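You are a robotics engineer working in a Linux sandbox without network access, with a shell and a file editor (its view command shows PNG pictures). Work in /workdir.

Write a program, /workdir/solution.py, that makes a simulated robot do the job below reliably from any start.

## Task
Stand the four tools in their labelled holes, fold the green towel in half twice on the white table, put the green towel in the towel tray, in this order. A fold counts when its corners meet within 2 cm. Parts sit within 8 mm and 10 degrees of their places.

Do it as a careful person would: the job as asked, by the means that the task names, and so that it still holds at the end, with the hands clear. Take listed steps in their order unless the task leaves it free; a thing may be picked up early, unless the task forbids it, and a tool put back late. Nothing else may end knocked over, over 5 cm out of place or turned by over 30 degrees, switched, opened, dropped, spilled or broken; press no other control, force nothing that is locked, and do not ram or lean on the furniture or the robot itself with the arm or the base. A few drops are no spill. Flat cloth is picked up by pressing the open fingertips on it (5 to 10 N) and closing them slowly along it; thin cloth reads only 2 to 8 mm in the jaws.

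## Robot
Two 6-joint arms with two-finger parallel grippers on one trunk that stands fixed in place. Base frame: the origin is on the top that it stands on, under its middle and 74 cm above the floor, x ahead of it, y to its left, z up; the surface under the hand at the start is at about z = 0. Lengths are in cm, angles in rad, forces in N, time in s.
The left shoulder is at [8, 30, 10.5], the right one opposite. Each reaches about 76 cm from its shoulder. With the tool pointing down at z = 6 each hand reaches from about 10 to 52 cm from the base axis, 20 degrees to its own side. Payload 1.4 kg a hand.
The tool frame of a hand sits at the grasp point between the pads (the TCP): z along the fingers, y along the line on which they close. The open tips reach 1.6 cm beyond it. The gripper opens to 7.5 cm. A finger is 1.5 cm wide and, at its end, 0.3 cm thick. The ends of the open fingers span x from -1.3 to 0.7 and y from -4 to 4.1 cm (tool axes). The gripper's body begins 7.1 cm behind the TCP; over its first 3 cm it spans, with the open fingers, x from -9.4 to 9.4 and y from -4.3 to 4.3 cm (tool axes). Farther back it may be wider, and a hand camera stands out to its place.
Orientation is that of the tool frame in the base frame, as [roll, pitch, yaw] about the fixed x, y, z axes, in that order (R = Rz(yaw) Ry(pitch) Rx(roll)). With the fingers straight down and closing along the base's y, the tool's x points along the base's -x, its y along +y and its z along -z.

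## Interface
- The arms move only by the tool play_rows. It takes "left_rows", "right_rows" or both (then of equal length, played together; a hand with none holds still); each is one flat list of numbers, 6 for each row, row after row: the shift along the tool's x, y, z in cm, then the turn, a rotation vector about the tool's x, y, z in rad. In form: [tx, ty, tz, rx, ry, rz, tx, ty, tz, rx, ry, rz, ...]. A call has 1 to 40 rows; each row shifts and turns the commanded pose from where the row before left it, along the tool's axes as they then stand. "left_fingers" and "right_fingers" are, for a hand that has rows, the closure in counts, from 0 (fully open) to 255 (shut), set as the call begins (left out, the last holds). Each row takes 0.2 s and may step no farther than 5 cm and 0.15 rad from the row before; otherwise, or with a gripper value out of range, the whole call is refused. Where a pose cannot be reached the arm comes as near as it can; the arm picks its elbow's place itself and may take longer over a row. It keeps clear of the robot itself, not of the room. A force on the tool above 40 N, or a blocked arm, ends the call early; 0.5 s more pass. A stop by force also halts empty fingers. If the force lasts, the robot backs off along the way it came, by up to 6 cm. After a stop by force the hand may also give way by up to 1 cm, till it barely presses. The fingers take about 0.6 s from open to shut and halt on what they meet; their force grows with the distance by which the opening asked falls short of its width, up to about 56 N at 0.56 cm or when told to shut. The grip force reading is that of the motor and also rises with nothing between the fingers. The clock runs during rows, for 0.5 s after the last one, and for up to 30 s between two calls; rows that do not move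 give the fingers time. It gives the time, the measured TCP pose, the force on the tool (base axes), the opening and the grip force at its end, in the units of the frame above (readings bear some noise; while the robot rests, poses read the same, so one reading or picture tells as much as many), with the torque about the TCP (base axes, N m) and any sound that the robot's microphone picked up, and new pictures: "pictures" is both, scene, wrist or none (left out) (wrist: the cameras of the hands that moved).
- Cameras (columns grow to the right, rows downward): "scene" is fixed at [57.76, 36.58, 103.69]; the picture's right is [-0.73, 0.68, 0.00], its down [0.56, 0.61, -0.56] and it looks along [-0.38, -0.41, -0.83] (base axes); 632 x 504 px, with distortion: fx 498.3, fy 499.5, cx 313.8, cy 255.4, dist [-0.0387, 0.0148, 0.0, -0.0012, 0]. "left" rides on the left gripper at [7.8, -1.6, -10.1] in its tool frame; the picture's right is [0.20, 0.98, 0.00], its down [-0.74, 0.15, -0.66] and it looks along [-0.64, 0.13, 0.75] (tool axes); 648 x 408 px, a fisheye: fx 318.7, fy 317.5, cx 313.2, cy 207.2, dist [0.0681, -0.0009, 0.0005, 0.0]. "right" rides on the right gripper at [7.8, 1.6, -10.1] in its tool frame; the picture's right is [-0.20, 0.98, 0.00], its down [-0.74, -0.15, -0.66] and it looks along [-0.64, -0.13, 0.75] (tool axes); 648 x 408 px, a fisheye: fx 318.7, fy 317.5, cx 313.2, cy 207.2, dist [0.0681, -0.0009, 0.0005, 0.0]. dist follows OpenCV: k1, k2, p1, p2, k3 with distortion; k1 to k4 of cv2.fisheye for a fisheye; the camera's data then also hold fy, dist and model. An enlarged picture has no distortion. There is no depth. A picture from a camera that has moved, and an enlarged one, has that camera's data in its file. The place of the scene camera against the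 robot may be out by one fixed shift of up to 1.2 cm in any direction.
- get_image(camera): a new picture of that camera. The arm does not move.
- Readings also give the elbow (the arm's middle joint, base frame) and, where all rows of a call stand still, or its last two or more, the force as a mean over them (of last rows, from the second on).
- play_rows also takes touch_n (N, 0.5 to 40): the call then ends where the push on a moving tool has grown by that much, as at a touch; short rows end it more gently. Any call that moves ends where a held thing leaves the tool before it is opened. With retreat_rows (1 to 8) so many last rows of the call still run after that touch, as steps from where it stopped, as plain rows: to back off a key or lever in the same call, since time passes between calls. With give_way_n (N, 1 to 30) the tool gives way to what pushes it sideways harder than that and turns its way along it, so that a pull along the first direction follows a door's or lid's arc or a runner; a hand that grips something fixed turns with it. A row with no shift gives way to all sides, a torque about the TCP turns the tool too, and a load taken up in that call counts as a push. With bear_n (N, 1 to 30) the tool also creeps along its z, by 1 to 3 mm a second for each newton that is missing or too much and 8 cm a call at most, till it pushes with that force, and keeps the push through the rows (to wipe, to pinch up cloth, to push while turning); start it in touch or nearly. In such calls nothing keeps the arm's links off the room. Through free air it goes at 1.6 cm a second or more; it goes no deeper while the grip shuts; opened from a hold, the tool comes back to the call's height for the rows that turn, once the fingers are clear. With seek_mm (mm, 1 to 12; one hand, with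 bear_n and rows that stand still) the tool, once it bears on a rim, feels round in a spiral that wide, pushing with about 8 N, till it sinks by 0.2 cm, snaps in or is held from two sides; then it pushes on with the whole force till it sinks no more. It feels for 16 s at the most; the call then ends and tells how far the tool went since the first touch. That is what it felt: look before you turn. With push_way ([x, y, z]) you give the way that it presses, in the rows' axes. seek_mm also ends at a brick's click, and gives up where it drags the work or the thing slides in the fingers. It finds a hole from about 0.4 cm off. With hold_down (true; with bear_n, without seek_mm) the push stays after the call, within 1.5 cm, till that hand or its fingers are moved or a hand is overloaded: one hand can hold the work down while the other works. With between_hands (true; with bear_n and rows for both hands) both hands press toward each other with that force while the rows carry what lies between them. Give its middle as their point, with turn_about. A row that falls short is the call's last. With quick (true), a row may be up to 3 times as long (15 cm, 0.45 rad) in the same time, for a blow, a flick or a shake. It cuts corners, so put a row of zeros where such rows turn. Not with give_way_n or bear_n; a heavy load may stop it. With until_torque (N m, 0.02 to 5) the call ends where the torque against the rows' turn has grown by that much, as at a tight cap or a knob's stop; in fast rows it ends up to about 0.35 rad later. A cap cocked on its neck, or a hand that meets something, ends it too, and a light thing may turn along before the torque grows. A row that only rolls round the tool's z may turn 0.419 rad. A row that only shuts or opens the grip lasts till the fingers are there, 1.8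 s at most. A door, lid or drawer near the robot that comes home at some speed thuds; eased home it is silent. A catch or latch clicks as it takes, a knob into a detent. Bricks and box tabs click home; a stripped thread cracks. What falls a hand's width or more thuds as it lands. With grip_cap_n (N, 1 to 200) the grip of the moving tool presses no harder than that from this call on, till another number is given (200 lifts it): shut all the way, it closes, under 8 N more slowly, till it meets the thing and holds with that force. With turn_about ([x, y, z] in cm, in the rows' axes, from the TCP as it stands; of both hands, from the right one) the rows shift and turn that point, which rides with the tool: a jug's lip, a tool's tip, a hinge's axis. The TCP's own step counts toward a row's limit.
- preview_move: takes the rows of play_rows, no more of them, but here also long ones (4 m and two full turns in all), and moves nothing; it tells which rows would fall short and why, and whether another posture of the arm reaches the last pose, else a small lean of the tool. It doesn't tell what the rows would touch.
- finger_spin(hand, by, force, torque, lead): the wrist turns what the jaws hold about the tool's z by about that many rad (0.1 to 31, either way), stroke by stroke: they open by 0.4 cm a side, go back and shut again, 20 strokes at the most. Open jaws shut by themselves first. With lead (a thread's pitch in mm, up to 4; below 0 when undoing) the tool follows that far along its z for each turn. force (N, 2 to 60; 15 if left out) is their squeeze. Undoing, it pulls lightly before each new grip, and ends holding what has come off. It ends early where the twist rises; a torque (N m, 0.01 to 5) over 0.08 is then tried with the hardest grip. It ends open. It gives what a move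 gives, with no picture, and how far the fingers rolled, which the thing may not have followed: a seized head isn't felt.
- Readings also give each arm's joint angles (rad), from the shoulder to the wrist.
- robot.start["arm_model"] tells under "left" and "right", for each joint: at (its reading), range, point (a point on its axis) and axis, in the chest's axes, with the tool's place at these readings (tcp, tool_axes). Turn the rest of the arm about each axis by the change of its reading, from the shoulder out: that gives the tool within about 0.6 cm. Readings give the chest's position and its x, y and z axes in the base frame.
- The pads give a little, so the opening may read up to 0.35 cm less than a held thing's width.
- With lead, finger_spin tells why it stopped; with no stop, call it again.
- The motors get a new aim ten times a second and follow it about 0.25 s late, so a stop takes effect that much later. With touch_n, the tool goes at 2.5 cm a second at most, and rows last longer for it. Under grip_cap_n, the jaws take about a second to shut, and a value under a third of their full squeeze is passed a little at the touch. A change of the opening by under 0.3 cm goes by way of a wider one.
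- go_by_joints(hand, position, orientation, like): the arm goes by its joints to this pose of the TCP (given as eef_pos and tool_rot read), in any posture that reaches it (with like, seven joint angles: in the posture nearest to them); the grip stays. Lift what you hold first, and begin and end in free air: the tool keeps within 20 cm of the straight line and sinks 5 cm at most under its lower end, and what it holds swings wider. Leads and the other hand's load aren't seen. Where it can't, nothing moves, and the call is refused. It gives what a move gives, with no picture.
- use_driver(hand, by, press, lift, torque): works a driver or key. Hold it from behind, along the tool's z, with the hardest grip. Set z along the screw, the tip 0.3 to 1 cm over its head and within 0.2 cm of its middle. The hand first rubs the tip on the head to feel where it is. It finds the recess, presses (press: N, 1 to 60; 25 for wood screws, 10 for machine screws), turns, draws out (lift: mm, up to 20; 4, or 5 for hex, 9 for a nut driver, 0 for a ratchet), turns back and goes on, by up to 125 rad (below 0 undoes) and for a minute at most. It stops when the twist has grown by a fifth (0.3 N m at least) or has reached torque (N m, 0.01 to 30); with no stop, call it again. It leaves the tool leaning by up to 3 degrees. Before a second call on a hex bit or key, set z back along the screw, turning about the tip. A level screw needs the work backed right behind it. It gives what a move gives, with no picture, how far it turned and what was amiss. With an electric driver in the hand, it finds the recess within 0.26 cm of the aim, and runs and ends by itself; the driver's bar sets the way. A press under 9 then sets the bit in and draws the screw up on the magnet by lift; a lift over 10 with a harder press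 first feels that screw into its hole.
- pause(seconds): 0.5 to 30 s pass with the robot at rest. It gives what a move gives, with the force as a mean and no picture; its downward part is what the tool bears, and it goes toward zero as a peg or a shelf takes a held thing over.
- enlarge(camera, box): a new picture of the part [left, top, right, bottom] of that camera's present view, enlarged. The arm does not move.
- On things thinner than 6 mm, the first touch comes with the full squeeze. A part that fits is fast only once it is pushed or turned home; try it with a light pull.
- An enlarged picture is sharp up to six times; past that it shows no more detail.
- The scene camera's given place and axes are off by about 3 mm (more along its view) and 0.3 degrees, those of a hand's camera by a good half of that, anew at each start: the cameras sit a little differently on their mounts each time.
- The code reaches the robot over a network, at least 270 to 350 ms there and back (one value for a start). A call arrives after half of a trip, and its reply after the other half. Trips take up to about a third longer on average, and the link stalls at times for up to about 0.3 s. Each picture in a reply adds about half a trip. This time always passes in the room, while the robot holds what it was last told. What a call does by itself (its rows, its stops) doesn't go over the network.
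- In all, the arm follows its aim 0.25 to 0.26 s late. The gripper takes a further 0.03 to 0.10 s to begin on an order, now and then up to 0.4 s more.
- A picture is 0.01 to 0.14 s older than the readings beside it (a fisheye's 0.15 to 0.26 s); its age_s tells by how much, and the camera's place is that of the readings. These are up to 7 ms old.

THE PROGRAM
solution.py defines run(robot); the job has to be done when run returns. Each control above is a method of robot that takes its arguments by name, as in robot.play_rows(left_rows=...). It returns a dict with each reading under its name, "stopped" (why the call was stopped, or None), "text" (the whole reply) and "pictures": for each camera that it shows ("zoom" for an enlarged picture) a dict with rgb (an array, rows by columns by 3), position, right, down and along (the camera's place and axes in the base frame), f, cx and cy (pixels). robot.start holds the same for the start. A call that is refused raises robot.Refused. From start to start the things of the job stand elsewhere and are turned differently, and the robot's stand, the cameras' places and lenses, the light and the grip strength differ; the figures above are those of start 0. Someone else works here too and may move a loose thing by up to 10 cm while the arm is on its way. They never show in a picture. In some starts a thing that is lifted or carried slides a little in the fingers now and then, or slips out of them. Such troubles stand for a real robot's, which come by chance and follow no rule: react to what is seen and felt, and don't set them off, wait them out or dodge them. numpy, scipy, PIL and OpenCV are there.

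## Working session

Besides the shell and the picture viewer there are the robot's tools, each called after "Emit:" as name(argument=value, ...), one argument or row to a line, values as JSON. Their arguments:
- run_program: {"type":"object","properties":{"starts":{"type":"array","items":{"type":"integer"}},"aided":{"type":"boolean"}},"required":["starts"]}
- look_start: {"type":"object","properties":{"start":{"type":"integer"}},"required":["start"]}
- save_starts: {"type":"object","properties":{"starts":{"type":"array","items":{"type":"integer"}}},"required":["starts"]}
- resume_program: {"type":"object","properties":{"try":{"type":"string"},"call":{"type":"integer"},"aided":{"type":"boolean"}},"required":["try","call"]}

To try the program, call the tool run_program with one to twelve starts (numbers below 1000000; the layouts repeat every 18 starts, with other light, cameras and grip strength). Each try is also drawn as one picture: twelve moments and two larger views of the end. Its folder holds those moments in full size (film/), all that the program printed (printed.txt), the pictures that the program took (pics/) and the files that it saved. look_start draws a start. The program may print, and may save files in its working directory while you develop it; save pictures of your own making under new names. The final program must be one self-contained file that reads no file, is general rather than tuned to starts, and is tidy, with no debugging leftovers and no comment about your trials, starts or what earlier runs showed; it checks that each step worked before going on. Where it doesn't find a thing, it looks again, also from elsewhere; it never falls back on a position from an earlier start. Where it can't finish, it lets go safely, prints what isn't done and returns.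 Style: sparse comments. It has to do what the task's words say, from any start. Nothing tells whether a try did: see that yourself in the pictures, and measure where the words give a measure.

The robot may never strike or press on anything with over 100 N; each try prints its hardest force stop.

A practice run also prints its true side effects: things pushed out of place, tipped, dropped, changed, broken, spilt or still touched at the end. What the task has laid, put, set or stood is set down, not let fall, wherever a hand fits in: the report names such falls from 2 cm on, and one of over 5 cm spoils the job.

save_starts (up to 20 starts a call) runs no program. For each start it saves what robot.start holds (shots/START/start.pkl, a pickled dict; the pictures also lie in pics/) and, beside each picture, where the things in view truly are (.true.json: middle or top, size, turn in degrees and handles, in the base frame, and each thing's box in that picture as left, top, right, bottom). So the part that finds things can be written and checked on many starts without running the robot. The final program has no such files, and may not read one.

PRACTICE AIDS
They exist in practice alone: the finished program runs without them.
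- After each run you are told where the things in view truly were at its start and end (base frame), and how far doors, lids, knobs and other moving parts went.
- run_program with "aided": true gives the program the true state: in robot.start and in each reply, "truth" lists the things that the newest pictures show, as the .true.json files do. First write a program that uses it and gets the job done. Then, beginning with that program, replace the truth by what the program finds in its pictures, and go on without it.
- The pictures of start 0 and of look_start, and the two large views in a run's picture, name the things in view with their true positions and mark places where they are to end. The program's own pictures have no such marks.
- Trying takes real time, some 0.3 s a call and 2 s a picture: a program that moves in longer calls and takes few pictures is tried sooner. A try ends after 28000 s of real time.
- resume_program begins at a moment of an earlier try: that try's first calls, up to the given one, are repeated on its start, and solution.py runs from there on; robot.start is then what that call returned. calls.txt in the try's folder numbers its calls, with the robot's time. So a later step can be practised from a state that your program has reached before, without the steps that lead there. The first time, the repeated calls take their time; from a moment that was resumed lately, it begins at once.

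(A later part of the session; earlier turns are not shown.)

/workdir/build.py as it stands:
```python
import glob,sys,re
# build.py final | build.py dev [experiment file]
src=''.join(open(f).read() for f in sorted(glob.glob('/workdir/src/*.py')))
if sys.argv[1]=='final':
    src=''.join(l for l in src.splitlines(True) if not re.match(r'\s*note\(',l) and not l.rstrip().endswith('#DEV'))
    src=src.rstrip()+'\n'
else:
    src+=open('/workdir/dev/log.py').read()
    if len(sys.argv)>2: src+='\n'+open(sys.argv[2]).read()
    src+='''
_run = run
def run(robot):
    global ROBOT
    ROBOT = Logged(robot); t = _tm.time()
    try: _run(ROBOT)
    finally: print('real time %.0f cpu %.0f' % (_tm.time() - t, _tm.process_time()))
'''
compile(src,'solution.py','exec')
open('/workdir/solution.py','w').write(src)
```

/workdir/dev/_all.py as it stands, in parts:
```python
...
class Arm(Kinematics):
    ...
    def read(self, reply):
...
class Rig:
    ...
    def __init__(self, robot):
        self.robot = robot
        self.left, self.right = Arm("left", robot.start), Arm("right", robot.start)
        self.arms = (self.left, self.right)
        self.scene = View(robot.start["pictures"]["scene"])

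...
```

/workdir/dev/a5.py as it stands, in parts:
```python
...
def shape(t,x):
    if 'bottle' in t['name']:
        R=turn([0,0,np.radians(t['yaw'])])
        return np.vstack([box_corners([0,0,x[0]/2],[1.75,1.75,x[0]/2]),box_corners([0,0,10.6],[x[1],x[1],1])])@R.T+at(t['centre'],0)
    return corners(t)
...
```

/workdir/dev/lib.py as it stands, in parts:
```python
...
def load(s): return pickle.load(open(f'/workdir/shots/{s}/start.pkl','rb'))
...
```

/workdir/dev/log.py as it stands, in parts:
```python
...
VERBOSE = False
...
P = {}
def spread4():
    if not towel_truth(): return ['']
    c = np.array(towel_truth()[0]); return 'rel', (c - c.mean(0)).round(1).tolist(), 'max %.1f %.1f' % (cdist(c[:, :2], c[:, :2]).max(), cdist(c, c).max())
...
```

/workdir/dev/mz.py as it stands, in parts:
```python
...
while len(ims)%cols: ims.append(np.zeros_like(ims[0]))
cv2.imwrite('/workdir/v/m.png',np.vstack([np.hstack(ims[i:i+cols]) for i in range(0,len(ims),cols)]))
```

Emit:
run_program(
  starts=[18,19,20,23,24,28,29,30],
  aided=true,
)

```text
start 18: the program ran to its end; ended at 571 s after 257 calls; force stops 0; side effects: none; picture: runs/047_start18/film.png
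truly, at the start (base frame, cm): plate cleaner bottle middle [26.2, -31.0, 5.8], turned 92.0 degrees; bed glue tube middle [40.9, -28.5, 4.6], turned 108.0 degrees; nozzle needle tube middle [36.2, -41.9, 3.7], turned 69.0 degrees; nozzle brush middle [39.9, -46.7, 1.0], turned -95.0 degrees; green towel middle [26.6, -9.2, 1.6], its own corners [[21.3, -13.7, 0.1], [30.3, -19.5, 1.0], [28.5, 3.7, 0.1], [23.9, 1.1, 0.1]], 24% lying open; white table top [15.5, -14.0, 0.0], turned -90.0 degrees; tray top [28.4, 19.9, 0.4], turned 96.0 degrees; towel tray middle [28.4, 19.9, 1.3], turned 96.0 degrees; red motor plug middle [35.3, 43.8, 0.6], turned -180.0 degrees; blue motor plug middle [40.0, 48.8, 0.6], turned -180.0 degrees; green motor plug middle [25.9, 44.8, 0.6], turned -180.0 degrees; yellow motor plug middle [30.6, 49.8, 0.6], turned -180.0 degrees
truly, at the end (base frame, cm): plate cleaner bottle middle [15.5, -53.2, 6.2], turned 32.0 degrees; bed glue tube middle [15.4, -48.3, 5.0], turned 38.0 degrees; nozzle needle tube middle [15.6, -43.8, 4.1], turned 18.0 degrees; nozzle brush middle [15.6, -39.1, 6.9], turned -19.0 degrees; green towel middle [40.4, -35.2, 0.9], its own corners [[35.5, -46.5, 0.1], [45.4, -44.3, 0.4], [37.4, -21.5, 0.5], [37.3, -13.5, 2.6]], 40% lying open; white table top [15.5, -14.0, 0.0], turned -90.0 degrees; tray top [28.4, 19.9, 0.4], turned 96.0 degrees; towel tray middle [28.4, 19.9, 1.3], turned 96.0 degrees; green motor plug middle [25.9, 44.8, 0.6], turned -180.0 degrees; red motor plug middle [35.3, 43.8, 0.6], turned -180.0 degrees; yellow motor plug middle [30.6, 49.8, 0.6], turned -180.0 degrees; blue motor plug middle [40.0, 48.8, 0.6], turned -180.0 degrees; wiring chart middle [-3.4, 66.0, 13.3], turned 90.0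 degrees
], [30.7, 0.9, 10.3]]
[250 550s] tray [28.4 19.5  0. ] 5.73 0.741
[251 550s] 491 [([21.1, -46.6], 108), ([35.9, -13.3], 72), ([26.1, -25.1], 96), ([18.3, -43.5], 116)] ([[35.2, -46.7, 1.0], [40.2, -35.9, 20.2], [37.2, -20.6, 0.5], [37.0, -13.4, 2.7]], 0.3, 23.7)
[251 550s] trail 38.061 [ 35.85 -13.29   0.  ]
Trying again: the towel does not come apart
[256 568s] tray [28.4 19.5  0. ] 5.73 0.74
[257 568s] 462 [([26.1, -25.5], 99), ([34.0, -44.6], 84), ([44.2, -51.1], 115), ([48.3, -49.9], 122), ([36.1, -13.5], 73)] ([[35.5, -46.5, 0.1], [45.4, -44.3, 0.4], [37.4, -21.5, 0.5], [37.3, -13.5, 2.6]], 0.4, 3.8)
[257 568s] == lay_by_diagonal [3, 0, 0, 0, 0, 0]
STOPPED
                                                                                                                                                                                                                                                                                                                                                                                                                                                                                                                                                                                                                                                                                                                                                                                                                                                                                                                                                                                                                                                                                                                                                                                                                                                                                                                                                                                                                                                                                                                                                                                                                                                                                                                                                                    
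 ([[35.5, -46.5, 0.1], [45.4, -44.3, 0.4], [37.4, -21.5, 0.5], [37.3, -13.5, 2.6]], 0.4, 3.8) max 33.0 33.1
real time 891 cpu 30

start 19: the program ran to its end; ended at 742 s after 343 calls; force stops 0; side effects: tw towel on the floor; picture: runs/047_start19/film.png
truly, at the start (base frame, cm): plate cleaner bottle middle [26.2, -37.7, 5.8], turned 55.0 degrees; bed glue tube middle [36.1, -43.5, 4.6], turned 63.0 degrees; nozzle needle tube middle [34.8, -34.1, 3.7], turned 107.0 degrees; nozzle brush middle [30.2, -56.7, 1.0], turned -65.0 degrees; green towel middle [26.6, -9.2, 1.6], its own corners [[21.3, -13.7, 0.1], [30.3, -19.5, 1.0], [28.5, 3.7, 0.1], [23.9, 1.1, 0.1]], 24% lying open; white table top [15.5, -14.0, 0.0], turned -90.0 degrees; tray top [28.8, 22.7, 0.4], turned 92.0 degrees; towel tray middle [28.8, 22.7, 1.3], turned 92.0 degrees; red motor plug middle [35.3, 43.8, 0.6], turned -180.0 degrees; blue motor plug middle [40.0, 48.8, 0.6], turned -180.0 degrees; green motor plug middle [25.9, 44.8, 0.6], turned -180.0 degrees; yellow motor plug middle [30.6, 49.8, 0.6], turned -180.0 degrees
truly, at the end (base frame, cm): plate cleaner bottle middle [15.5, -53.2, 6.2], turned 6.0 degrees; bed glue tube middle [15.5, -48.4, 5.0], turned 22.0 degrees; nozzle needle tube middle [15.5, -43.9, 4.1], turned 48.0 degrees; nozzle brush middle [15.6, -39.4, 6.9], turned -21.0 degrees; green towel middle [46.4, -38.1, -72.9], its own corners [[57.4, -56.9, -73.9], [42.6, -52.9, -73.7], [41.1, -28.3, -73.7], [55.9, -25.9, -73.9]], 51% lying open; white table top [15.5, -14.0, 0.0], turned -90.0 degrees; tray top [28.8, 22.7, 0.4], turned 92.0 degrees; green motor plug middle [25.9, 44.8, 0.6], turned -180.0 degrees; towel tray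 middle [28.8, 22.7, 1.3], turned 92.0 degrees; red motor plug middle [35.3, 43.8, 0.6], turned -180.0 degrees; yellow motor plug middle [30.6, 49.8, 0.6], turned -180.0 degrees; blue motor plug middle [40.0, 48.8, 0.6], turned -180.0 degrees; wiring chart middle [-3.4, 66.0, 13.3], turned 90.0 degrees
rying again: the towel is not to be seen
[330 717s] tray [28.9 22.4  0. ] 2.292 0.705
[332 721s] tray [28.9 22.4  0. ] 2.292 0.706
[333 721s] tray [28.9 22.4  0. ] 2.292 0.705
Trying again: the towel is not to be seen
[335 726s] tray [28.9 22.4  0. ] 2.292 0.705
[337 730s] tray [28.9 22.4  0. ] 2.292 0.705
[338 730s] tray [28.9 22.4  0. ] 2.292 0.705
Trying again: the towel is not to be seen
[340 736s] tray [28.9 22.4  0. ] 2.292 0.705
[342 739s] tray [28.9 22.4  0. ] 2.292 0.705
[343 739s] tray [28.9 22.4  0. ] 2.292 0.706
Trying again: the towel is not to be seen
Not done: the towel is not folded twice
Not done: the folded towel is not in the tray
                                                                                                                                                                                                                                                                                                                                                                                                                                                                                                                                                                                                                                                                                                                                                                                                                                                                                                                                                                                                                                                                                                                                                                                                                                                                                                                                                                                                                                                                                              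                                                                                                                                                                                                                                                                      
 ([[57.4, -56.9, -73.9], [42.6, -52.9, -73.7], [41.1, -28.3, -73.7], [55.9, -25.9, -73.9]], 0.51, -70.1) max 32.9 32.9
real time 952 cpu 148

start 20: the program ran to its end; ended at 787 s after 363 calls; force stops 0; side effects: none; picture: runs/047_start20/film.png
truly, at the start (base frame, cm): plate cleaner bottle middle [38.6, -26.3, 5.8], turned 109.0 degrees; bed glue tube middle [33.1, -35.1, 4.6], turned 111.0 degrees; nozzle needle tube middle [38.6, -40.3, 3.7], turned 83.0 degrees; nozzle brush middle [32.1, -53.7, 1.0], turned -82.0 degrees; green towel middle [26.6, -9.2, 1.6], its own corners [[21.3, -13.7, 0.1], [30.3, -19.5, 1.0], [28.5, 3.7, 0.1], [23.9, 1.1, 0.1]], 24% lying open; white table top [15.5, -14.0, 0.0], turned -90.0 degrees; tray top [31.0, 21.3, 0.4], turned 87.0 degrees; towel tray middle [31.0, 21.3, 1.3], turned 87.0 degrees; red motor plug middle [35.3, 43.8, 0.6], turned -180.0 degrees; blue motor plug middle [40.0, 48.8, 0.6], turned -180.0 degrees; green motor plug middle [25.9, 44.8, 0.6], turned -180.0 degrees; yellow motor plug middle [30.6, 49.8, 0.6], turned -180.0 degrees
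truly, at the end (base frame, cm): plate cleaner bottle middle [15.4, -53.4, 6.2], turned 36.0 degrees; bed glue tube middle [15.4, -48.4, 5.0], turned 61.0 degrees; nozzle needle tube middle [15.5, -43.8, 4.1], turned 33.0 degrees; nozzle brush middle [15.7, -39.4, 6.9], turned -19.0 degrees; green towel middle [35.1, -28.8, 0.9], its own corners [[28.1, -7.4, 2.2], [45.2, -21.1, 3.0], [34.9, -37.9, 1.8], [41.4, -27.9, 1.6]], 40% lying open; white table top [15.5, -14.0, 0.0], turned -90.0 degrees; tray top [31.0, 21.3, 0.4], turned 87.0 degrees; towel tray middle [31.0, 21.3, 1.3], turned 87.0 degrees; green motor plug middle [25.9, 44.8, 0.6], turned -180.0 degrees; red motor plug middle [35.3, 43.8, 0.6], turned -180.0 degrees; yellow motor plug middle [30.6, 49.8, 0.6], turned -180.0 degrees; blue motor plug middle [40.0, 48.8, 0.6], turned -180.0 degrees; wiring chart middle [-3.4, 66.0, 13.3], turned 90.0 degrees
2  0. ] 177.044 0.667
[357 772s] 444 [([12.6, -35.3], 54), ([43.4, -32.0], 116), ([46.0, -23.3], 129), ([43.4, -19.5], 136), ([25.7, -7.4], 52), ([23.2, -17.9], 115)] ([[27.7, -7.4, 2.2], [45.2, -21.1, 3.0], [33.7, -31.0, 19.1], [41.5, -27.4, 0.6]], 0.27, 21.6)
[357 772s] trail 36.476 [25.72 -7.39  0.  ]
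Trying again: the towel does not come apart
[362 784s] tray [30.9 21.2  0. ] 177.044 0.668
[363 784s] 466 [([33.2, -43.3], 122), ([42.2, -42.7], 117), ([46.0, -23.3], 130), ([26.2, -7.6], 59), ([23.2, -17.9], 120)] ([[28.1, -7.4, 2.2], [45.2, -21.1, 3.0], [34.9, -37.9, 1.8], [41.4, -27.9, 1.6]], 0.4, 4.0)
[363 784s] == lay_by_diagonal [3, 0, 0, 0, 0, 0]
STOPPED
                                                                                                                                                                                                                                                                                                                                                                                                                                                                                                                                                                                                                                                                                                                                                                                                                                                                                                                                                                                                                                                                                                                                                                                                                                                                                                                                                                                                                                                                                                                                                                                                                                                                                                                                                                    
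 ([[28.1, -7.4, 2.2], [45.2, -21.1, 3.0], [34.9, -37.9, 1.8], [41.4, -27.9, 1.6]], 0.4, 4.0) max 31.2 31.3
real time 1163 cpu 37

start 23: the program ran to its end; ended at 573 s after 313 calls; force stops 0; side effects: none; picture: runs/047_start23/film.png
truly, at the start (base frame, cm): plate cleaner bottle middle [28.3, -34.4, 5.8], turned 105.0 degrees; bed glue tube middle [26.8, -28.8, 4.6], turned 83.0 degrees; nozzle needle tube middle [25.1, -40.9, 3.7], turned 64.0 degrees; nozzle brush middle [40.3, -41.1, 1.0], turned -110.0 degrees; green towel middle [26.6, -9.2, 1.6], its own corners [[21.3, -13.7, 0.1], [30.3, -19.5, 1.0], [28.5, 3.7, 0.1], [23.9, 1.1, 0.1]], 24% lying open; tray top [32.7, 21.3, 0.4], turned 97.0 degrees; towel tray middle [32.7, 21.3, 1.3], turned 97.0 degrees; red motor plug middle [35.3, 43.8, 0.6], turned -180.0 degrees; blue motor plug middle [40.0, 48.8, 0.6], turned -180.0 degrees; green motor plug middle [25.9, 44.8, 0.6], turned -180.0 degrees; yellow motor plug middle [30.6, 49.8, 0.6], turned -180.0 degrees
truly, at the end (base frame, cm): plate cleaner bottle middle [38.2, -27.9, 1.8], turned 90.0 degrees; bed glue tube middle [15.5, -48.5, 5.0], turned -27.0 degrees; nozzle needle tube middle [15.6, -43.8, 4.1], turned 34.0 degrees; nozzle brush middle [15.7, -39.4, 6.9], turned -20.0 degrees; green towel middle [26.6, -9.2, 1.6], its own corners [[21.3, -13.7, 0.1], [30.3, -19.5, 1.0], [28.5, 3.7, 0.1], [23.9, 1.1, 0.1]], 24% lying open; white table top [15.5, -14.0, 0.0], turned -90.0 degrees; tray top [32.7, 21.3, 0.4], turned 97.0 degrees; towel tray middle [32.7, 21.3, 1.3], turned 97.0 degrees; green motor plug middle [25.9, 44.8, 0.6], turned -180.0 degrees; red motor plug middle [35.3, 43.8, 0.6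], turned -180.0 degrees; yellow motor plug middle [30.6, 49.8, 0.6], turned -180.0 degrees
(([ 38.19, -27.82,   1.75]), 90)} ['needle tube', 'bed glue', 'brush']
[310 568s] plan plate cleaner -9.0 None None
Trying again: there is no room to move the plate cleaner
[313 573s] in hole? plate cleaner [-0.18 -0.   -3.08] [5.72 0.32] [0. 0.]
[313 573s] survey {'plate cleaner': (([ 38.19, -27.82,   1.75]), 90)} ['needle tube', 'bed glue', 'brush']
[313 573s] TOOLS DONE ['the plate cleaner is not in its hole'] [([15.6, -43.8, 4.1], 0, 0.4), ([15.5, -48.5, 5.0], 0, 0.4), ([38.2, -27.9, 1.8], 90, -0.6), ([15.7, -39.4, 6.9], 0, 0.4)]
Not done: the plate cleaner is not in its hole
Not done: the towel is not folded twice
Not done: the folded towel is not in the tray
                                                                                                                                                                                                                                                                                                                                                                                                                                                                                                                                                                                                                                                                                                                                                                                                                                                                                                                                                                                                                                                                                                                                                                                                                                                                                                                                                                                                                                                                                                                                                                                                                                                                                                   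                                                                 
 ([[21.3, -13.7, 0.1], [30.3, -19.5, 1.0], [28.5, 3.7, 0.1], [23.9, 1.1, 0.1]], 0.24, 5.8) max 23.3 23.3
real time 560 cpu 30

start 24: the program ran to its end; ended at 374 s after 175 calls; force stops 0; side effects: none; picture: runs/047_start24/film.png
truly, at the start (base frame, cm): plate cleaner bottle middle [28.0, -38.0, 5.8], turned 69.0 degrees; bed glue tube middle [23.9, -26.7, 4.6], turned 115.0 degrees; nozzle needle tube middle [29.0, -44.7, 3.7], turned 59.0 degrees; nozzle brush middle [36.1, -51.3, 1.0], turned -88.0 degrees; green towel middle [26.6, -9.2, 1.6], its own corners [[21.3, -13.7, 0.1], [30.3, -19.5, 1.0], [28.5, 3.7, 0.1], [23.9, 1.1, 0.1]], 24% lying open; white table top [15.5, -14.0, 0.0], turned -90.0 degrees; tray top [32.5, 20.6, 0.4], turned 94.0 degrees; towel tray middle [32.5, 20.6, 1.3], turned 94.0 degrees; red motor plug middle [35.3, 43.8, 0.6], turned -180.0 degrees; blue motor plug middle [40.0, 48.8, 0.6], turned -180.0 degrees; green motor plug middle [25.9, 44.8, 0.6], turned -180.0 degrees; yellow motor plug middle [30.6, 49.8, 0.6], turned -180.0 degrees
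truly, at the end (base frame, cm): plate cleaner bottle middle [15.4, -53.2, 6.2], turned 30.0 degrees; bed glue tube middle [15.5, -48.3, 5.0], turned 44.0 degrees; nozzle needle tube middle [15.5, -43.8, 4.1], turned 29.0 degrees; nozzle brush middle [16.0, -38.9, 6.9], turned -17.0 degrees; green towel middle [37.1, -44.7, 0.9], its own corners [[40.3, -46.9, 2.9], [38.4, -49.9, 0.9], [45.7, -27.3, 0.1], [33.8, -28.0, 0.1]], 37% lying open; white table top [15.5, -14.0, 0.0], turned -90.0 degrees; tray top [32.5, 20.6, 0.4], turned 94.0 degrees; towel tray middle [32.5, 20.6, 1.3], turned 94.0 degrees; green motor plug middle [25.9, 44.8, 0.6], turned -180.0 degrees; red motor plug middle [35.3, 43.8, 0.6], turned -180.0 degrees; yellow motor plug middle [30.6, 49.8, 0.6], turned -180.0 degrees; blue motor plug middle [40.0, 48.8, 0.6], turned -180.0 degrees; wiring chart middle [-3.4, 66.0, 13.3], turned 90.0 degrees
.1], [33.8, -28.0, 0.1]], 0.22, 25.1)
[169 358s] trail 31.713 [ 26.28 -30.07   0.  ]
   ! 170 stopped in row 15 (right hand): the arm was blocked (forearm on something outside); the commanded pose is now the measured one []
Trying again: stopped in row 15 (right hand): the arm was blocked (forearm on something outside)
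[172 368s] route 0 7 4 -1.38
[174 372s] tray [32.5 20.4  0. ] 4.011 0.762
[175 372s] 436 [([31.6, -51.8], 131), ([31.9, -59.3], 61), ([45.9, -51.7], 100), ([45.6, -27.4], 86), ([26.3, -30.0], 98)] ([[40.3, -46.9, 2.9], [38.4, -49.9, 0.9], [45.7, -27.3, 0.1], [33.8, -28.0, 0.1]], 0.37, 3.7)
[175 372s] == lay_by_diagonal [3, 0, 0, 0, 0, 0]
STOPPED
                                                                                                                                                                                                                                                                                                                                                                                                                                                                                                                                                                                                                                                                                                                                                                                                                                                                                                                                                                                                                                                                                                                                                                                                                                                                                                                                                                                                                                                                                                                                                                                                                                                                                                                                                                    
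 ([[40.3, -46.9, 2.9], [38.4, -49.9, 0.9], [45.7, -27.3, 0.1], [33.8, -28.0, 0.1]], 0.37, 3.7) max 23.7 23.8
real time 559 cpu 24

start 28: the program ran to its end; ended at 334 s after 147 calls; force stops 0; side effects: none; picture: runs/047_start28/film.png
truly, at the start (base frame, cm): plate cleaner bottle middle [37.9, -27.9, 5.8], turned 121.0 degrees; bed glue tube middle [37.0, -39.8, 4.6], turned 82.0 degrees; nozzle needle tube middle [33.6, -35.2, 3.7], turned 78.0 degrees; nozzle brush middle [28.9, -53.0, 1.0], turned -109.0 degrees; green towel middle [26.6, -9.2, 1.6], its own corners [[21.3, -13.7, 0.1], [30.3, -19.5, 1.0], [28.5, 3.7, 0.1], [23.9, 1.1, 0.1]], 24% lying open; tray top [31.5, 18.1, 0.4], turned 83.0 degrees; towel tray middle [31.5, 18.1, 1.3], turned 83.0 degrees; red motor plug middle [35.3, 43.8, 0.6], turned -180.0 degrees; blue motor plug middle [40.0, 48.8, 0.6], turned -180.0 degrees; green motor plug middle [25.9, 44.8, 0.6], turned -180.0 degrees; yellow motor plug middle [30.6, 49.8, 0.6], turned -180.0 degrees
truly, at the end (base frame, cm): plate cleaner bottle middle [15.5, -53.4, 6.2], turned 47.0 degrees; bed glue tube middle [15.4, -48.4, 5.0], turned 32.0 degrees; nozzle needle tube middle [15.6, -44.0, 4.1], turned 27.0 degrees; nozzle brush middle [15.2, -39.6, 6.9], turned -19.0 degrees; green towel middle [39.7, -32.0, 1.5], its own corners [[37.7, -29.4, 0.3], [38.5, -15.6, 0.2], [34.4, -25.8, 0.1], [30.7, -42.7, 0.1]], 30% lying open; white table top [15.5, -14.0, 0.0], turned -90.0 degrees; tray top [31.5, 18.1, 0.4], turned 83.0 degrees; green motor plug middle [25.9, 44.8, 0.6], turned -180.0 degrees; towel tray middle [31.5, 18.1, 1.3], turned 83.0 degrees; red motor plug middle [35.3, 43.8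, 0.6], turned -180.0 degrees; yellow motor plug middle [30.6, 49.8, 0.6], turned -180.0 degrees; blue motor plug middle [40.0, 48.8, 0.6], turned -180.0 degrees; wiring chart middle [-3.4, 66.0, 13.3], turned 90.0 degrees
, -34.4], 108), ([48.0, -23.6], 134), ([47.5, -18.2], 115), ([38.4, -15.8], 89), ([26.1, -17.5], 116), ([22.1, -20.0], 103)] ([[38.7, -28.8, 0.3], [38.1, -15.6, 0.3], [34.5, -25.9, 0.5], [33.8, -26.3, 14.1]], 0.17, 20.0)
[139 313s] trail 24.48 [ 26.12 -17.55   0.  ]
[144 326s] match [ 2.5 -2.5] -0.089
Trying again: the towel is no longer as it was
[146 331s] tray [31.6 17.7  0. ] 173.033 0.726
[147 331s] 334 [([31.6, -43.6], 57), ([41.4, -42.8], 134), ([48.0, -18.8], 117), ([38.9, -15.8], 93), ([34.1, -21.9], 98)] ([[37.7, -29.4, 0.3], [38.5, -15.6, 0.2], [34.4, -25.8, 0.1], [30.7, -42.7, 0.1]], 0.3, 6.1)
[147 331s] == lay_by_diagonal [3, 0, 0, 0, 0, 0]
STOPPED
                                                                                                                                                                                                                                                                                                                                                                                                                                                                                                                                                                                                                                                                                                                                                                                                                                                                                                                                                                                                                                                                                                                                                                                                                                                                                                                                                                                                                                                                                                                                                                   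                                                                                                                                                                                                 
 ([[37.7, -29.4, 0.3], [38.5, -15.6, 0.2], [34.4, -25.8, 0.1], [30.7, -42.7, 0.1]], 0.3, 6.1) max 28.2 28.2
real time 471 cpu 19

start 29: the program ran to its end; ended at 210 s after 110 calls; force stops 0; side effects: none; picture: runs/047_start29/film.png
truly, at the start (base frame, cm): plate cleaner bottle middle [26.9, -33.2, 5.8], turned 92.0 degrees; bed glue tube middle [44.4, -32.7, 4.6], turned 79.0 degrees; nozzle needle tube middle [27.9, -41.3, 3.7], turned 116.0 degrees; nozzle brush middle [40.1, -43.4, 1.0], turned -89.0 degrees; green towel middle [26.6, -9.2, 1.6], its own corners [[21.3, -13.7, 0.1], [30.3, -19.5, 1.0], [28.5, 3.7, 0.1], [23.9, 1.1, 0.1]], 24% lying open; white table top [15.5, -14.0, 0.0], turned -90.0 degrees; tray top [27.2, 22.0, 0.4], turned 96.0 degrees; towel tray middle [27.2, 22.0, 1.3], turned 96.0 degrees; red motor plug middle [35.3, 43.8, 0.6], turned -180.0 degrees; blue motor plug middle [40.0, 48.8, 0.6], turned -180.0 degrees; green motor plug middle [25.9, 44.8, 0.6], turned -180.0 degrees; yellow motor plug middle [30.6, 49.8, 0.6], turned -180.0 degrees
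truly, at the end (base frame, cm): plate cleaner bottle middle [26.9, -33.2, 5.8], turned 92.0 degrees; bed glue tube middle [15.5, -48.3, 5.0], turned 17.0 degrees; nozzle needle tube middle [15.5, -43.8, 4.1], turned 76.0 degrees; nozzle brush middle [15.6, -39.4, 6.9], turned -17.0 degrees; green towel middle [26.6, -9.2, 1.6], its own corners [[21.3, -13.7, 0.1], [30.3, -19.6, 0.9], [28.5, 3.7, 0.1], [23.9, 1.1, 0.1]], 24% lying open; white table top [15.5, -14.0, 0.0], turned -90.0 degrees; tray top [27.2, 22.0, 0.4], turned 96.0 degrees; towel tray middle [27.2, 22.0, 1.3], turned 96.0 degrees; green motor plug middle [25.9, 44.8, 0.6], turned -180.0 degrees; red motor plug middle [35.3, 43.8, 0.6], turned -180.0 degrees; yellow motor plug middle [30.6, 49.8, 0.6], turned -180.0 degrees; blue motor plug middle [40.0, 48.8, 0.6], turned -180.0 degrees
 'cost': (0.45), 'jaws': 5.9, 'rise': 7.8} [-1.18 -0.21  0.52  0.96  0.    0.01]
[106 203s] hole plate cleaner [] [-1.04  0.74  0.41] [-0.16 -0.28  0.  ] [-2.78  2.08] 0.152 [0.81 0.59]
Trying again: the hole for the plate cleaner is not to be seen
[110 209s] survey {'plate cleaner': (([ 26.98, -33.06,   5.8 ]), 90)} ['needle tube', 'bed glue', 'brush']
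[110 209s] TOOLS DONE ['the plate cleaner is not in its hole'] [([15.5, -43.8, 4.1], 0, 0.4), ([15.5, -48.3, 5.0], 0, 0.4), ([26.9, -33.2, 5.8], 0, 0.0), ([15.6, -39.4, 6.9], 0, 0.4)]
Not done: the plate cleaner is not in its hole
Not done: the towel is not folded twice
Not done: the folded towel is not in the tray
                                                                                                                                                                                                                                                                                                                                                                                                                                                                                                                                                                                                                                                                                                                                                                                                                                                                                                                                                                                                                                                                                                                                                                                                                                                                                                                                                                                                                                                                                                                                                                                                                                                                                                                                                                    
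 ([[21.3, -13.7, 0.1], [30.3, -19.6, 0.9], [28.5, 3.7, 0.1], [23.9, 1.1, 0.1]], 0.24, 5.8) max 23.4 23.4
real time 231 cpu 12

start 30: the program ran to its end; ended at 614 s after 295 calls; force stops 0; side effects: none; picture: runs/047_start30/film.png
truly, at the start (base frame, cm): plate cleaner bottle middle [34.2, -33.8, 5.8], turned 108.0 degrees; bed glue tube middle [27.8, -39.8, 4.6], turned 67.0 degrees; nozzle needle tube middle [25.1, -47.4, 3.7], turned 95.0 degrees; nozzle brush middle [38.8, -44.0, 1.0], turned -125.0 degrees; green towel middle [26.6, -9.2, 1.6], its own corners [[21.3, -13.7, 0.1], [30.3, -19.5, 1.0], [28.5, 3.7, 0.1], [23.9, 1.1, 0.1]], 24% lying open; white table top [15.5, -14.0, 0.0], turned -90.0 degrees; tray top [29.1, 18.9, 0.4], turned 104.0 degrees; red motor plug middle [35.3, 43.8, 0.6], turned -180.0 degrees; towel tray middle [29.1, 18.9, 1.3], turned 104.0 degrees; blue motor plug middle [40.0, 48.8, 0.6], turned -180.0 degrees; green motor plug middle [25.9, 44.8, 0.6], turned -180.0 degrees; yellow motor plug middle [30.6, 49.8, 0.6], turned -180.0 degrees
truly, at the end (base frame, cm): plate cleaner bottle middle [15.6, -53.4, 6.2], turned 48.0 degrees; bed glue tube middle [15.4, -48.3, 5.0], turned 27.0 degrees; nozzle needle tube middle [15.6, -43.8, 4.1], turned 65.0 degrees; nozzle brush middle [15.6, -39.2, 6.9], turned -20.0 degrees; green towel middle [30.2, 17.9, 1.3], its own corners [[36.4, 18.0, 0.5], [38.8, 20.0, 1.8], [38.4, 19.4, 2.8], [39.0, 11.8, 2.5]], 23% lying open; white table top [15.5, -14.0, 0.0], turned -90.0 degrees; tray top [29.1, 18.9, 0.4], turned 104.0 degrees; towel tray middle [29.1, 18.9, 1.3], turned 104.0 degrees; green motor plug middle [25.9, 44.8, 0.6], turned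 -180.0 degrees; red motor plug middle [35.3, 43.8, 0.6], turned -180.0 degrees; yellow motor plug middle [30.6, 49.8, 0.6], turned -180.0 degrees; blue motor plug middle [40.0, 48.8, 0.6], turned -180.0 degrees; wiring chart middle [-3.4, 66.0, 13.3], turned 90.0 degrees
83 588s] held [[35.4, 2.3, 1.4], [31.4, -0.3, 2.8], [31.5, -0.5, 2.6], [37.9, -0.2, 3.6]]
[285 591s] tray [29.2 18.6  0. ] 14.324 0.644
[287 599s] hanging [0.58] [[21.4, 16.6, 17.7], [18.7, 14.6, 21.5], [18.6, 14.3, 21.6], [19.7, 8.2, 22.8]]
[294 612s] tray [29.2 18.6  0. ] 14.324 0.635
[295 612s] 278 [([21.2, 9.7], 107), ([37.5, 13.7], 133), ([39.0, 24.9], 110), ([19.8, 24.5], 100)] ([[36.4, 18.0, 0.5], [38.8, 20.0, 1.8], [38.4, 19.4, 2.8], [39.0, 11.8, 2.5]], 0.23, 3.7)
[295 612s] == lies_in_tray [2, 1, 1, 1, 1, 1]
[295 612s] tray? [11.14  8.22  0.  ] [20.54 15.77  0.  ] 0.857 rel [[-1.8, 0.7, -1.4], [0.6, 2.7, -0.1], [0.2, 2.1, 0.9], [0.9, -5.5, 0.6]] max 8.2 8.2
                                                                                                                                                                                                                                                                                                                                                                                                                                                                                                                                                                                                                                                                                                                                                                                                                                                                                                                                                                                                                                                                                                                                                                                                                                                                                                                                                                                                                                                                                                            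                                                                                                                                                                                                                                                        
 ([[36.4, 18.0, 0.5], [38.8, 20.0, 1.8], [38.4, 19.4, 2.8], [39.0, 11.8, 2.5]], 0.23, 3.7) max 8.2 8.2
real time 995 cpu 31
```

```bash
cd /workdir && python3 - <<'EOF'
import re
s=open('build.py').read()
s=s.replace("""    try: _run(ROBOT)
    finally: print('real time %.0f cpu %.0f' % (_tm.time() - t, _tm.process_time()))
""","""    import contextlib
    with open('notes.txt', 'w', buffering=1) as f, contextlib.redirect_stdout(f):
        try: _run(ROBOT)
        except Stop: print('STOPPED')
        finally: print('END', *spread4(), 'real time %.0f cpu %.0f' % (_tm.time() - t, _tm.process_time()))
    print(spread4()[-1])
""")
open('build.py','w').write(s)
EOF
for d in runs/047*; do cp $d/printed.txt $d/notes.txt 2>/dev/null || echo nocopy; done
cat > dev/e26.py <<'EOF'
MAX_HUNTS = 2; VERBOSE = True
EOF
for s in 18 19 20; do echo "=== $s"; sed -n '/TOOLS DONE/,$p' runs/047_start$s/printed.txt | grep -E "==|Trying|trail|hangs|!|flaps|strip\?|pack\?" | cut -c1-170 | head -34; done
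```

```text
=== 18
[102 206s] == fold_once [0, 0, 1, 0, 0, 0]
[102 206s] == lay_by_edge [0, 1, 1, 0, 0, 0]
[102 206s] flaps []
[102 206s] == lay_by_diagonal [1, 1, 1, 0, 0, 0]
[114 238s] hangs 21.602 [[24.7, 1.4, 51.3], [25.1, -2.8, 46.9], [28.8, -1.4, 29.7], [22.8, 1.3, 29.0]]
[117 245s] trail 24.95 [32.61  0.08  0.  ]
[130 277s] hangs 46.105 [[21.8, -1.3, 18.4], [34.9, -3.6, 10.0], [23.6, -2.4, 28.9], [27.0, -0.8, 48.0]]
[133 283s] trail 33.545 [ 39.32 -22.59   0.  ]
   ! 150 stopped in row 3 (right hand): the held thing left the tool; the commanded pose is now the measured one ['stopped in row 3 (right hand): the held thing left the 
Trying again: the right hand does not hold the towel
[155 329s] == lay_by_diagonal [2, 0, 0, 0, 0, 0]
[169 360s] hangs 44.816 [[24.8, -4.1, 49.2], [29.0, -0.6, 37.9], [36.2, -0.9, 14.5], [23.7, -2.6, 18.7]]
[172 366s] trail 29.776 [ 40.75 -26.31   0.  ]
[188 405s] hangs 45.45 [[31.0, -6.2, 10.8], [22.1, 0.6, 19.7], [25.8, -1.6, 46.9], [25.4, -6.0, 29.9]]
[191 412s] trail 35.084 [ 41.04 -19.85   0.  ]
[205 447s] hangs 43.655 [[26.7, 1.2, 50.1], [23.6, -1.4, 38.7], [23.0, -3.8, 11.9], [27.9, 3.0, 12.4]]
[208 454s] trail 33.83 [ 35.77 -18.06   0.  ]
[226 495s] hangs 45.313 [[24.3, -3.7, 19.1], [33.0, 0.3, 10.3], [27.5, -3.1, 28.8], [26.1, -2.9, 48.7]]
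[229 501s] trail 34.639 [ 41.86 -20.24   0.  ]
[248 543s] hangs 43.322 [[21.2, -7.8, 29.5], [26.9, 1.5, 50.2], [33.3, -0.3, 18.5], [30.7, 0.9, 10.3]]
[251 550s] trail 38.061 [ 35.85 -13.29   0.  ]
Trying again: the towel does not come apart
[257 568s] == lay_by_diagonal [3, 0, 0, 0, 0, 0]
=== 19
[102 223s] == fold_once [0, 0, 1, 0, 0, 0]
[102 223s] == lay_by_edge [0, 1, 1, 0, 0, 0]
[102 223s] flaps []
[102 223s] == lay_by_diagonal [1, 1, 1, 0, 0, 0]
[116 257s] hangs 45.725 [[19.4, -6.1, 4.3], [31.6, -3.8, 10.3], [24.3, -0.5, 48.0], [21.7, -2.7, 29.5]]
[119 263s] trail 42.982 [ 22.46 -14.8    0.  ]
[137 307s] hangs 46.105 [[25.5, -4.4, 47.8], [25.4, -9.2, 21.4], [31.2, -8.0, 0.7], [18.5, -0.2, 11.9]]
[140 314s] trail 42.827 [ 30.85 -11.19   0.  ]
[157 356s] hangs 46.105 [[28.7, -0.8, 12.5], [25.5, -2.1, 15.5], [26.7, -3.2, 46.3], [32.1, -6.2, 41.9]]
[160 363s] trail 32.549 [ 37.75 -24.02   0.  ]
[179 407s] hangs 43.725 [[28.4, -3.2, 46.6], [28.8, -2.2, 48.1], [29.2, 3.9, 20.1], [24.2, 2.7, 20.5]]
[182 414s] trail 33.64 [ 41.2  -19.73   0.  ]
[201 456s] hangs 41.542 [[29.2, -6.7, 19.7], [27.1, -9.2, 25.6], [25.7, -3.0, 46.9], [26.3, -7.1, 48.7]]
[204 463s] trail 26.93 [ 42.39 -27.04   0.  ]
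Trying again: the towel does not come apart
Trying again: the towel is not to be seen
Trying again: the towel is not to be seen
Trying again: the towel is not to be seen
Trying again: the towel is not to be seen
Trying again: the towel is not to be seen
Trying again: the towel is not to be seen
Trying again: the towel is not to be seen
Trying again: the towel is not to be seen
Trying again: the towel is not to be seen
Trying again: the towel is not to be seen
Trying again: the towel is not to be seen
Trying again: the towel is not to be seen
Trying again: the towel is not to be seen
Trying again: the towel is not to be seen
Trying again: the towel is not to be seen
Trying again: the towel is not to be seen
Trying again: the towel is not to be seen
Trying again: the towel is not to be seen
Trying again: the towel is not to be seen
=== 20
[149 291s] == fold_once [0, 0, 1, 0, 0, 0]
[149 291s] == lay_by_edge [0, 1, 1, 0, 0, 0]
[149 291s] flaps []
[149 291s] == lay_by_diagonal [1, 1, 1, 0, 0, 0]
[161 325s] hangs 24.544 [[22.7, 0.6, 54.3], [26.4, -3.6, 49.3], [27.7, -3.6, 28.8], [27.1, 2.8, 28.0]]
[164 332s] trail 23.451 [26.39 -6.33  0.  ]
[185 377s] hangs 41.141 [[29.5, -0.6, 11.5], [20.2, -3.0, 22.7], [23.9, -3.8, 51.0], [31.9, 1.8, 31.0]]
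[188 384s] trail 34.701 [ 35.57 -14.53   0.  ]
[206 426s] hangs 43.17 [[24.6, -2.6, 49.9], [22.1, -4.7, 31.3], [33.3, -4.4, 11.6], [29.1, -7.5, 20.4]]
[209 432s] trail 35.331 [ 35.05 -16.68   0.  ]
[230 479s] hangs 34.996 [[28.6, 2.8, 15.8], [29.0, 2.0, 23.6], [24.9, -1.5, 48.6], [26.2, -8.1, 43.7]]
[233 485s] trail 33.891 [38.   -7.52  0.  ]
[250 525s] hangs 42.213 [[25.6, -1.9, 52.4], [24.5, 2.7, 26.8], [21.2, -6.1, 4.3], [19.8, 1.6, 15.3]]
[253 532s] trail 39.824 [ 23.09 -13.09   0.  ]
Trying again: the towel does not come apart
[259 544s] == lay_by_diagonal [2, 0, 0, 0, 0, 0]
[272 576s] hangs 34.762 [[25.4, 0.7, 14.9], [23.1, -4.0, 24.4], [24.2, -3.2, 50.0], [24.7, -6.1, 37.4]]
[275 583s] trail 39.772 [30.33 -1.35  0.  ]
[290 621s] hangs 37.538 [[23.6, -3.1, 49.8], [21.7, 1.8, 33.8], [25.9, -3.6, 12.4], [23.2, -4.9, 21.4]]
[293 628s] trail 35.78 [ 28.   -10.46   0.  ]
[313 671s] hangs 40.092 [[28.2, -2.7, 11.6], [20.6, -3.6, 21.8], [24.2, -3.3, 50.8], [31.6, -3.9, 34.6]]
[316 678s] trail 35.496 [ 39.15 -12.1    0.  ]
[334 719s] hangs 37.75 [[25.0, -1.6, 49.6], [27.6, 3.1, 33.1], [27.4, -2.6, 12.5], [25.6, 5.7, 26.4]]
[337 725s] trail 36.248 [29.57 -8.97  0.  ]
[354 765s] hangs 35.699 [[24.6, -4.8, 12.2], [26.1, 0.0, 22.7], [24.0, -1.9, 49.3], [27.7, -0.7, 31.0]]
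[357 772s] trail 36.476 [25.72 -7.39  0.  ]
Trying again: the towel does not come apart
[363 784s] == lay_by_diagonal [3, 0, 0, 0, 0, 0]
```

```bash
cd /workdir && ls runs/047_start18/pics | sort -V | awk '{printf "%s ", $0}' | sed 's/[0-9]*_[a-z]*.json //g' | cut -c300-1600; sed -n '/TOOLS DONE/,$p' runs/047_start18/printed.txt | grep -v tray | cut -c1-250 | sed -n 5,32p
```

```text
png 098_zoom.png 101_right.png 103_right.png 114_right.png 122_right.png 126_scene.png 127_zoom.png 129_right.png 135_right.png 141_scene.png 143_scene.png 144_zoom.png 149_right.png 153_right.png 159_scene.png 161_scene.png 162_zoom.png 167_right.png 177_right.png 185_scene.png 186_zoom.png 188_right.png 195_right.png 201_scene.png 203_scene.png 204_zoom.png 209_right.png 216_right.png 221_scene.png 223_scene.png 224_zoom.png 229_right.png 233_right.png 239_scene.png 241_scene.png 242_zoom.png 247_right.png 256_right.png 261_scene.png 263_scene.png 264_zoom.png 269_right.png 279_right.png 284_scene.png 286_scene.png 287_zoom.png 292_scene.png 293_zoom.png 
[102 206s] flaps []
[102 206s] == lay_by_diagonal [1, 1, 1, 0, 0, 0]
[104 215s] match [-0.2  1.6] 0.885
[106 221s]   share right -1.191 0.091 9.03
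[107 222s]   share right -0.553 -1.581 9.2
[108 224s]   share right 0.306 -3.583 9.5
[109 224s] match [0.3 0.8] 0.901
[110 227s] shut [('right', 2.21, ([-0.33,  0.81]), (0.278))]
[112 230s] gripped [1.0]
[114 238s] hangs 21.602 [[24.7, 1.4, 51.3], [25.1, -2.8, 46.9], [28.8, -1.4, 29.7], [22.8, 1.3, 29.0]]
[117 245s] 281 [([27.2, -20.1], 100), ([41.1, -0.5], 115), ([32.6, 0.1], 94), ([26.3, -5.3], 83), ([26.0, -15.0], 83)] ([[35.2, -17.5, 5.9], [29.0, -18.3, 11.4], [26.2, -5.1, 0.6], [32.3, 0.2, 0.2]], 0.26, 14.8)
[117 245s] trail 24.95 [32.61  0.08  0.  ]
[122 257s] match [-0.9 -0.6] 0.917
[124 262s]   share right 0.148 -0.32 8.52
[125 262s] match [-1.1 -0.8] 0.942
[126 267s] shut [('right', 0.26, ([0.1 , 0.21]), (0.210))]
[128 270s] gripped [0.24]
[130 277s] hangs 46.105 [[21.8, -1.3, 18.4], [34.9, -3.6, 10.0], [23.6, -2.4, 28.9], [27.0, -0.8, 48.0]]
[133 283s] 439 [([17.5, -47.0], 103), ([52.0, -36.2], 94), ([39.3, -22.6], 96), ([28.2, -29.0], 68), ([18.2, -42.8], 117)] ([[31.7, -27.5, 1.7], [39.2, -22.4, 0.1], [37.5, -34.2, 0.8], [39.0, -40.0, 20.8]], 0.25, 25.0)
[133 283s] trail 33.545 [ 39.32 -22.59   0.  ]
[138 298s] match [-0.1  0.1] 0.944
[142 305s]   share right 0.823 -0.023 8.39
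[143 307s]   share right -1.261 1.294 10.47
[144 308s]   share right -0.836 1.122 8.37
[145 310s]   share right 0.83 0.091 8.64
[146 311s]   share right 0.47 0.206 9.94
[147 311s] match [-0.3  0.1] 0.976
[148 318s] shut [('right', 0.09, ([0.34, 0.17]), (0.003))]
```

```bash
cd /workdir && cat > dev/lm.py <<'EOF'
# lm.py run start cols size n1 n2 ... : montage of logged pictures (log call numbers), cropped round the green; n:cam picks the camera
import sys,cv2,numpy as np,pickle
def pics(run,start):
    out={}
    with open('/workdir/runs/%03d_start%d/log.pkl'%(run,start),'rb') as f:
        while True:
            try: e=pickle.load(f)
            except Exception: break
            if e[3]['pictures']: out[e[0]]=list(e[3]['pictures'].values())[0]['rgb']
    return out
cols,size=int(sys.argv[1]),int(sys.argv[2]); ims=[]; full=False
for a in sys.argv[3:]:
    if a=='full': full=True; continue
    if a=='crop': full=False; continue
    if '_' in a: run,start=map(int,a.split('_')); P=pics(run,start); continue
    n=max(k for k in P if k<=int(a))
    im=cv2.imdecode(P[n],1)[:,:,::-1].copy(); h=cv2.cvtColor(im,cv2.COLOR_BGR2HSV)
    m=cv2.morphologyEx(((h[...,0]>38)&(h[...,0]<70)&(h[...,1]>80)&(h[...,2]>25)).astype(np.uint8),cv2.MORPH_OPEN,np.ones((9,9)))
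    if m.any():
        k,lab,st,_=cv2.connectedComponentsWithStats(cv2.dilate(m,np.ones((15,15)))); m=(lab==1+np.argmax(st[1:,4])).astype(np.uint8)
    x,y,w,hh=cv2.boundingRect(m) if m.any() and not full else (20,20,im.shape[1]-40,im.shape[0]-40)
    W=max(w+40,int((hh+40)*4/3)); s=size/W
    o=cv2.warpAffine(cv2.GaussianBlur(im,(0,0),0.45/s) if s<0.8 else im,np.float32([[s,0,size/2-s*(x+w/2)],[0,s,size*3/8-s*(y+hh/2)]]),(size,size*3//4),flags=cv2.INTER_CUBIC)
    cv2.putText(o,'%d:%d'%(start,n),(4,14),0,0.45,(0,0,255),1); ims.append(o)
while len(ims)%cols: ims.append(np.zeros_like(ims[0]))
cv2.imwrite('/workdir/v/m.png',np.vstack([np.hstack(ims[i:i+cols]) for i in range(0,len(ims),cols)]))
EOF
python3 dev/lm.py 4 380 47_18 130 133 169 172 188 191 205 208 226 229 248 251
```

```text
(no output)
```

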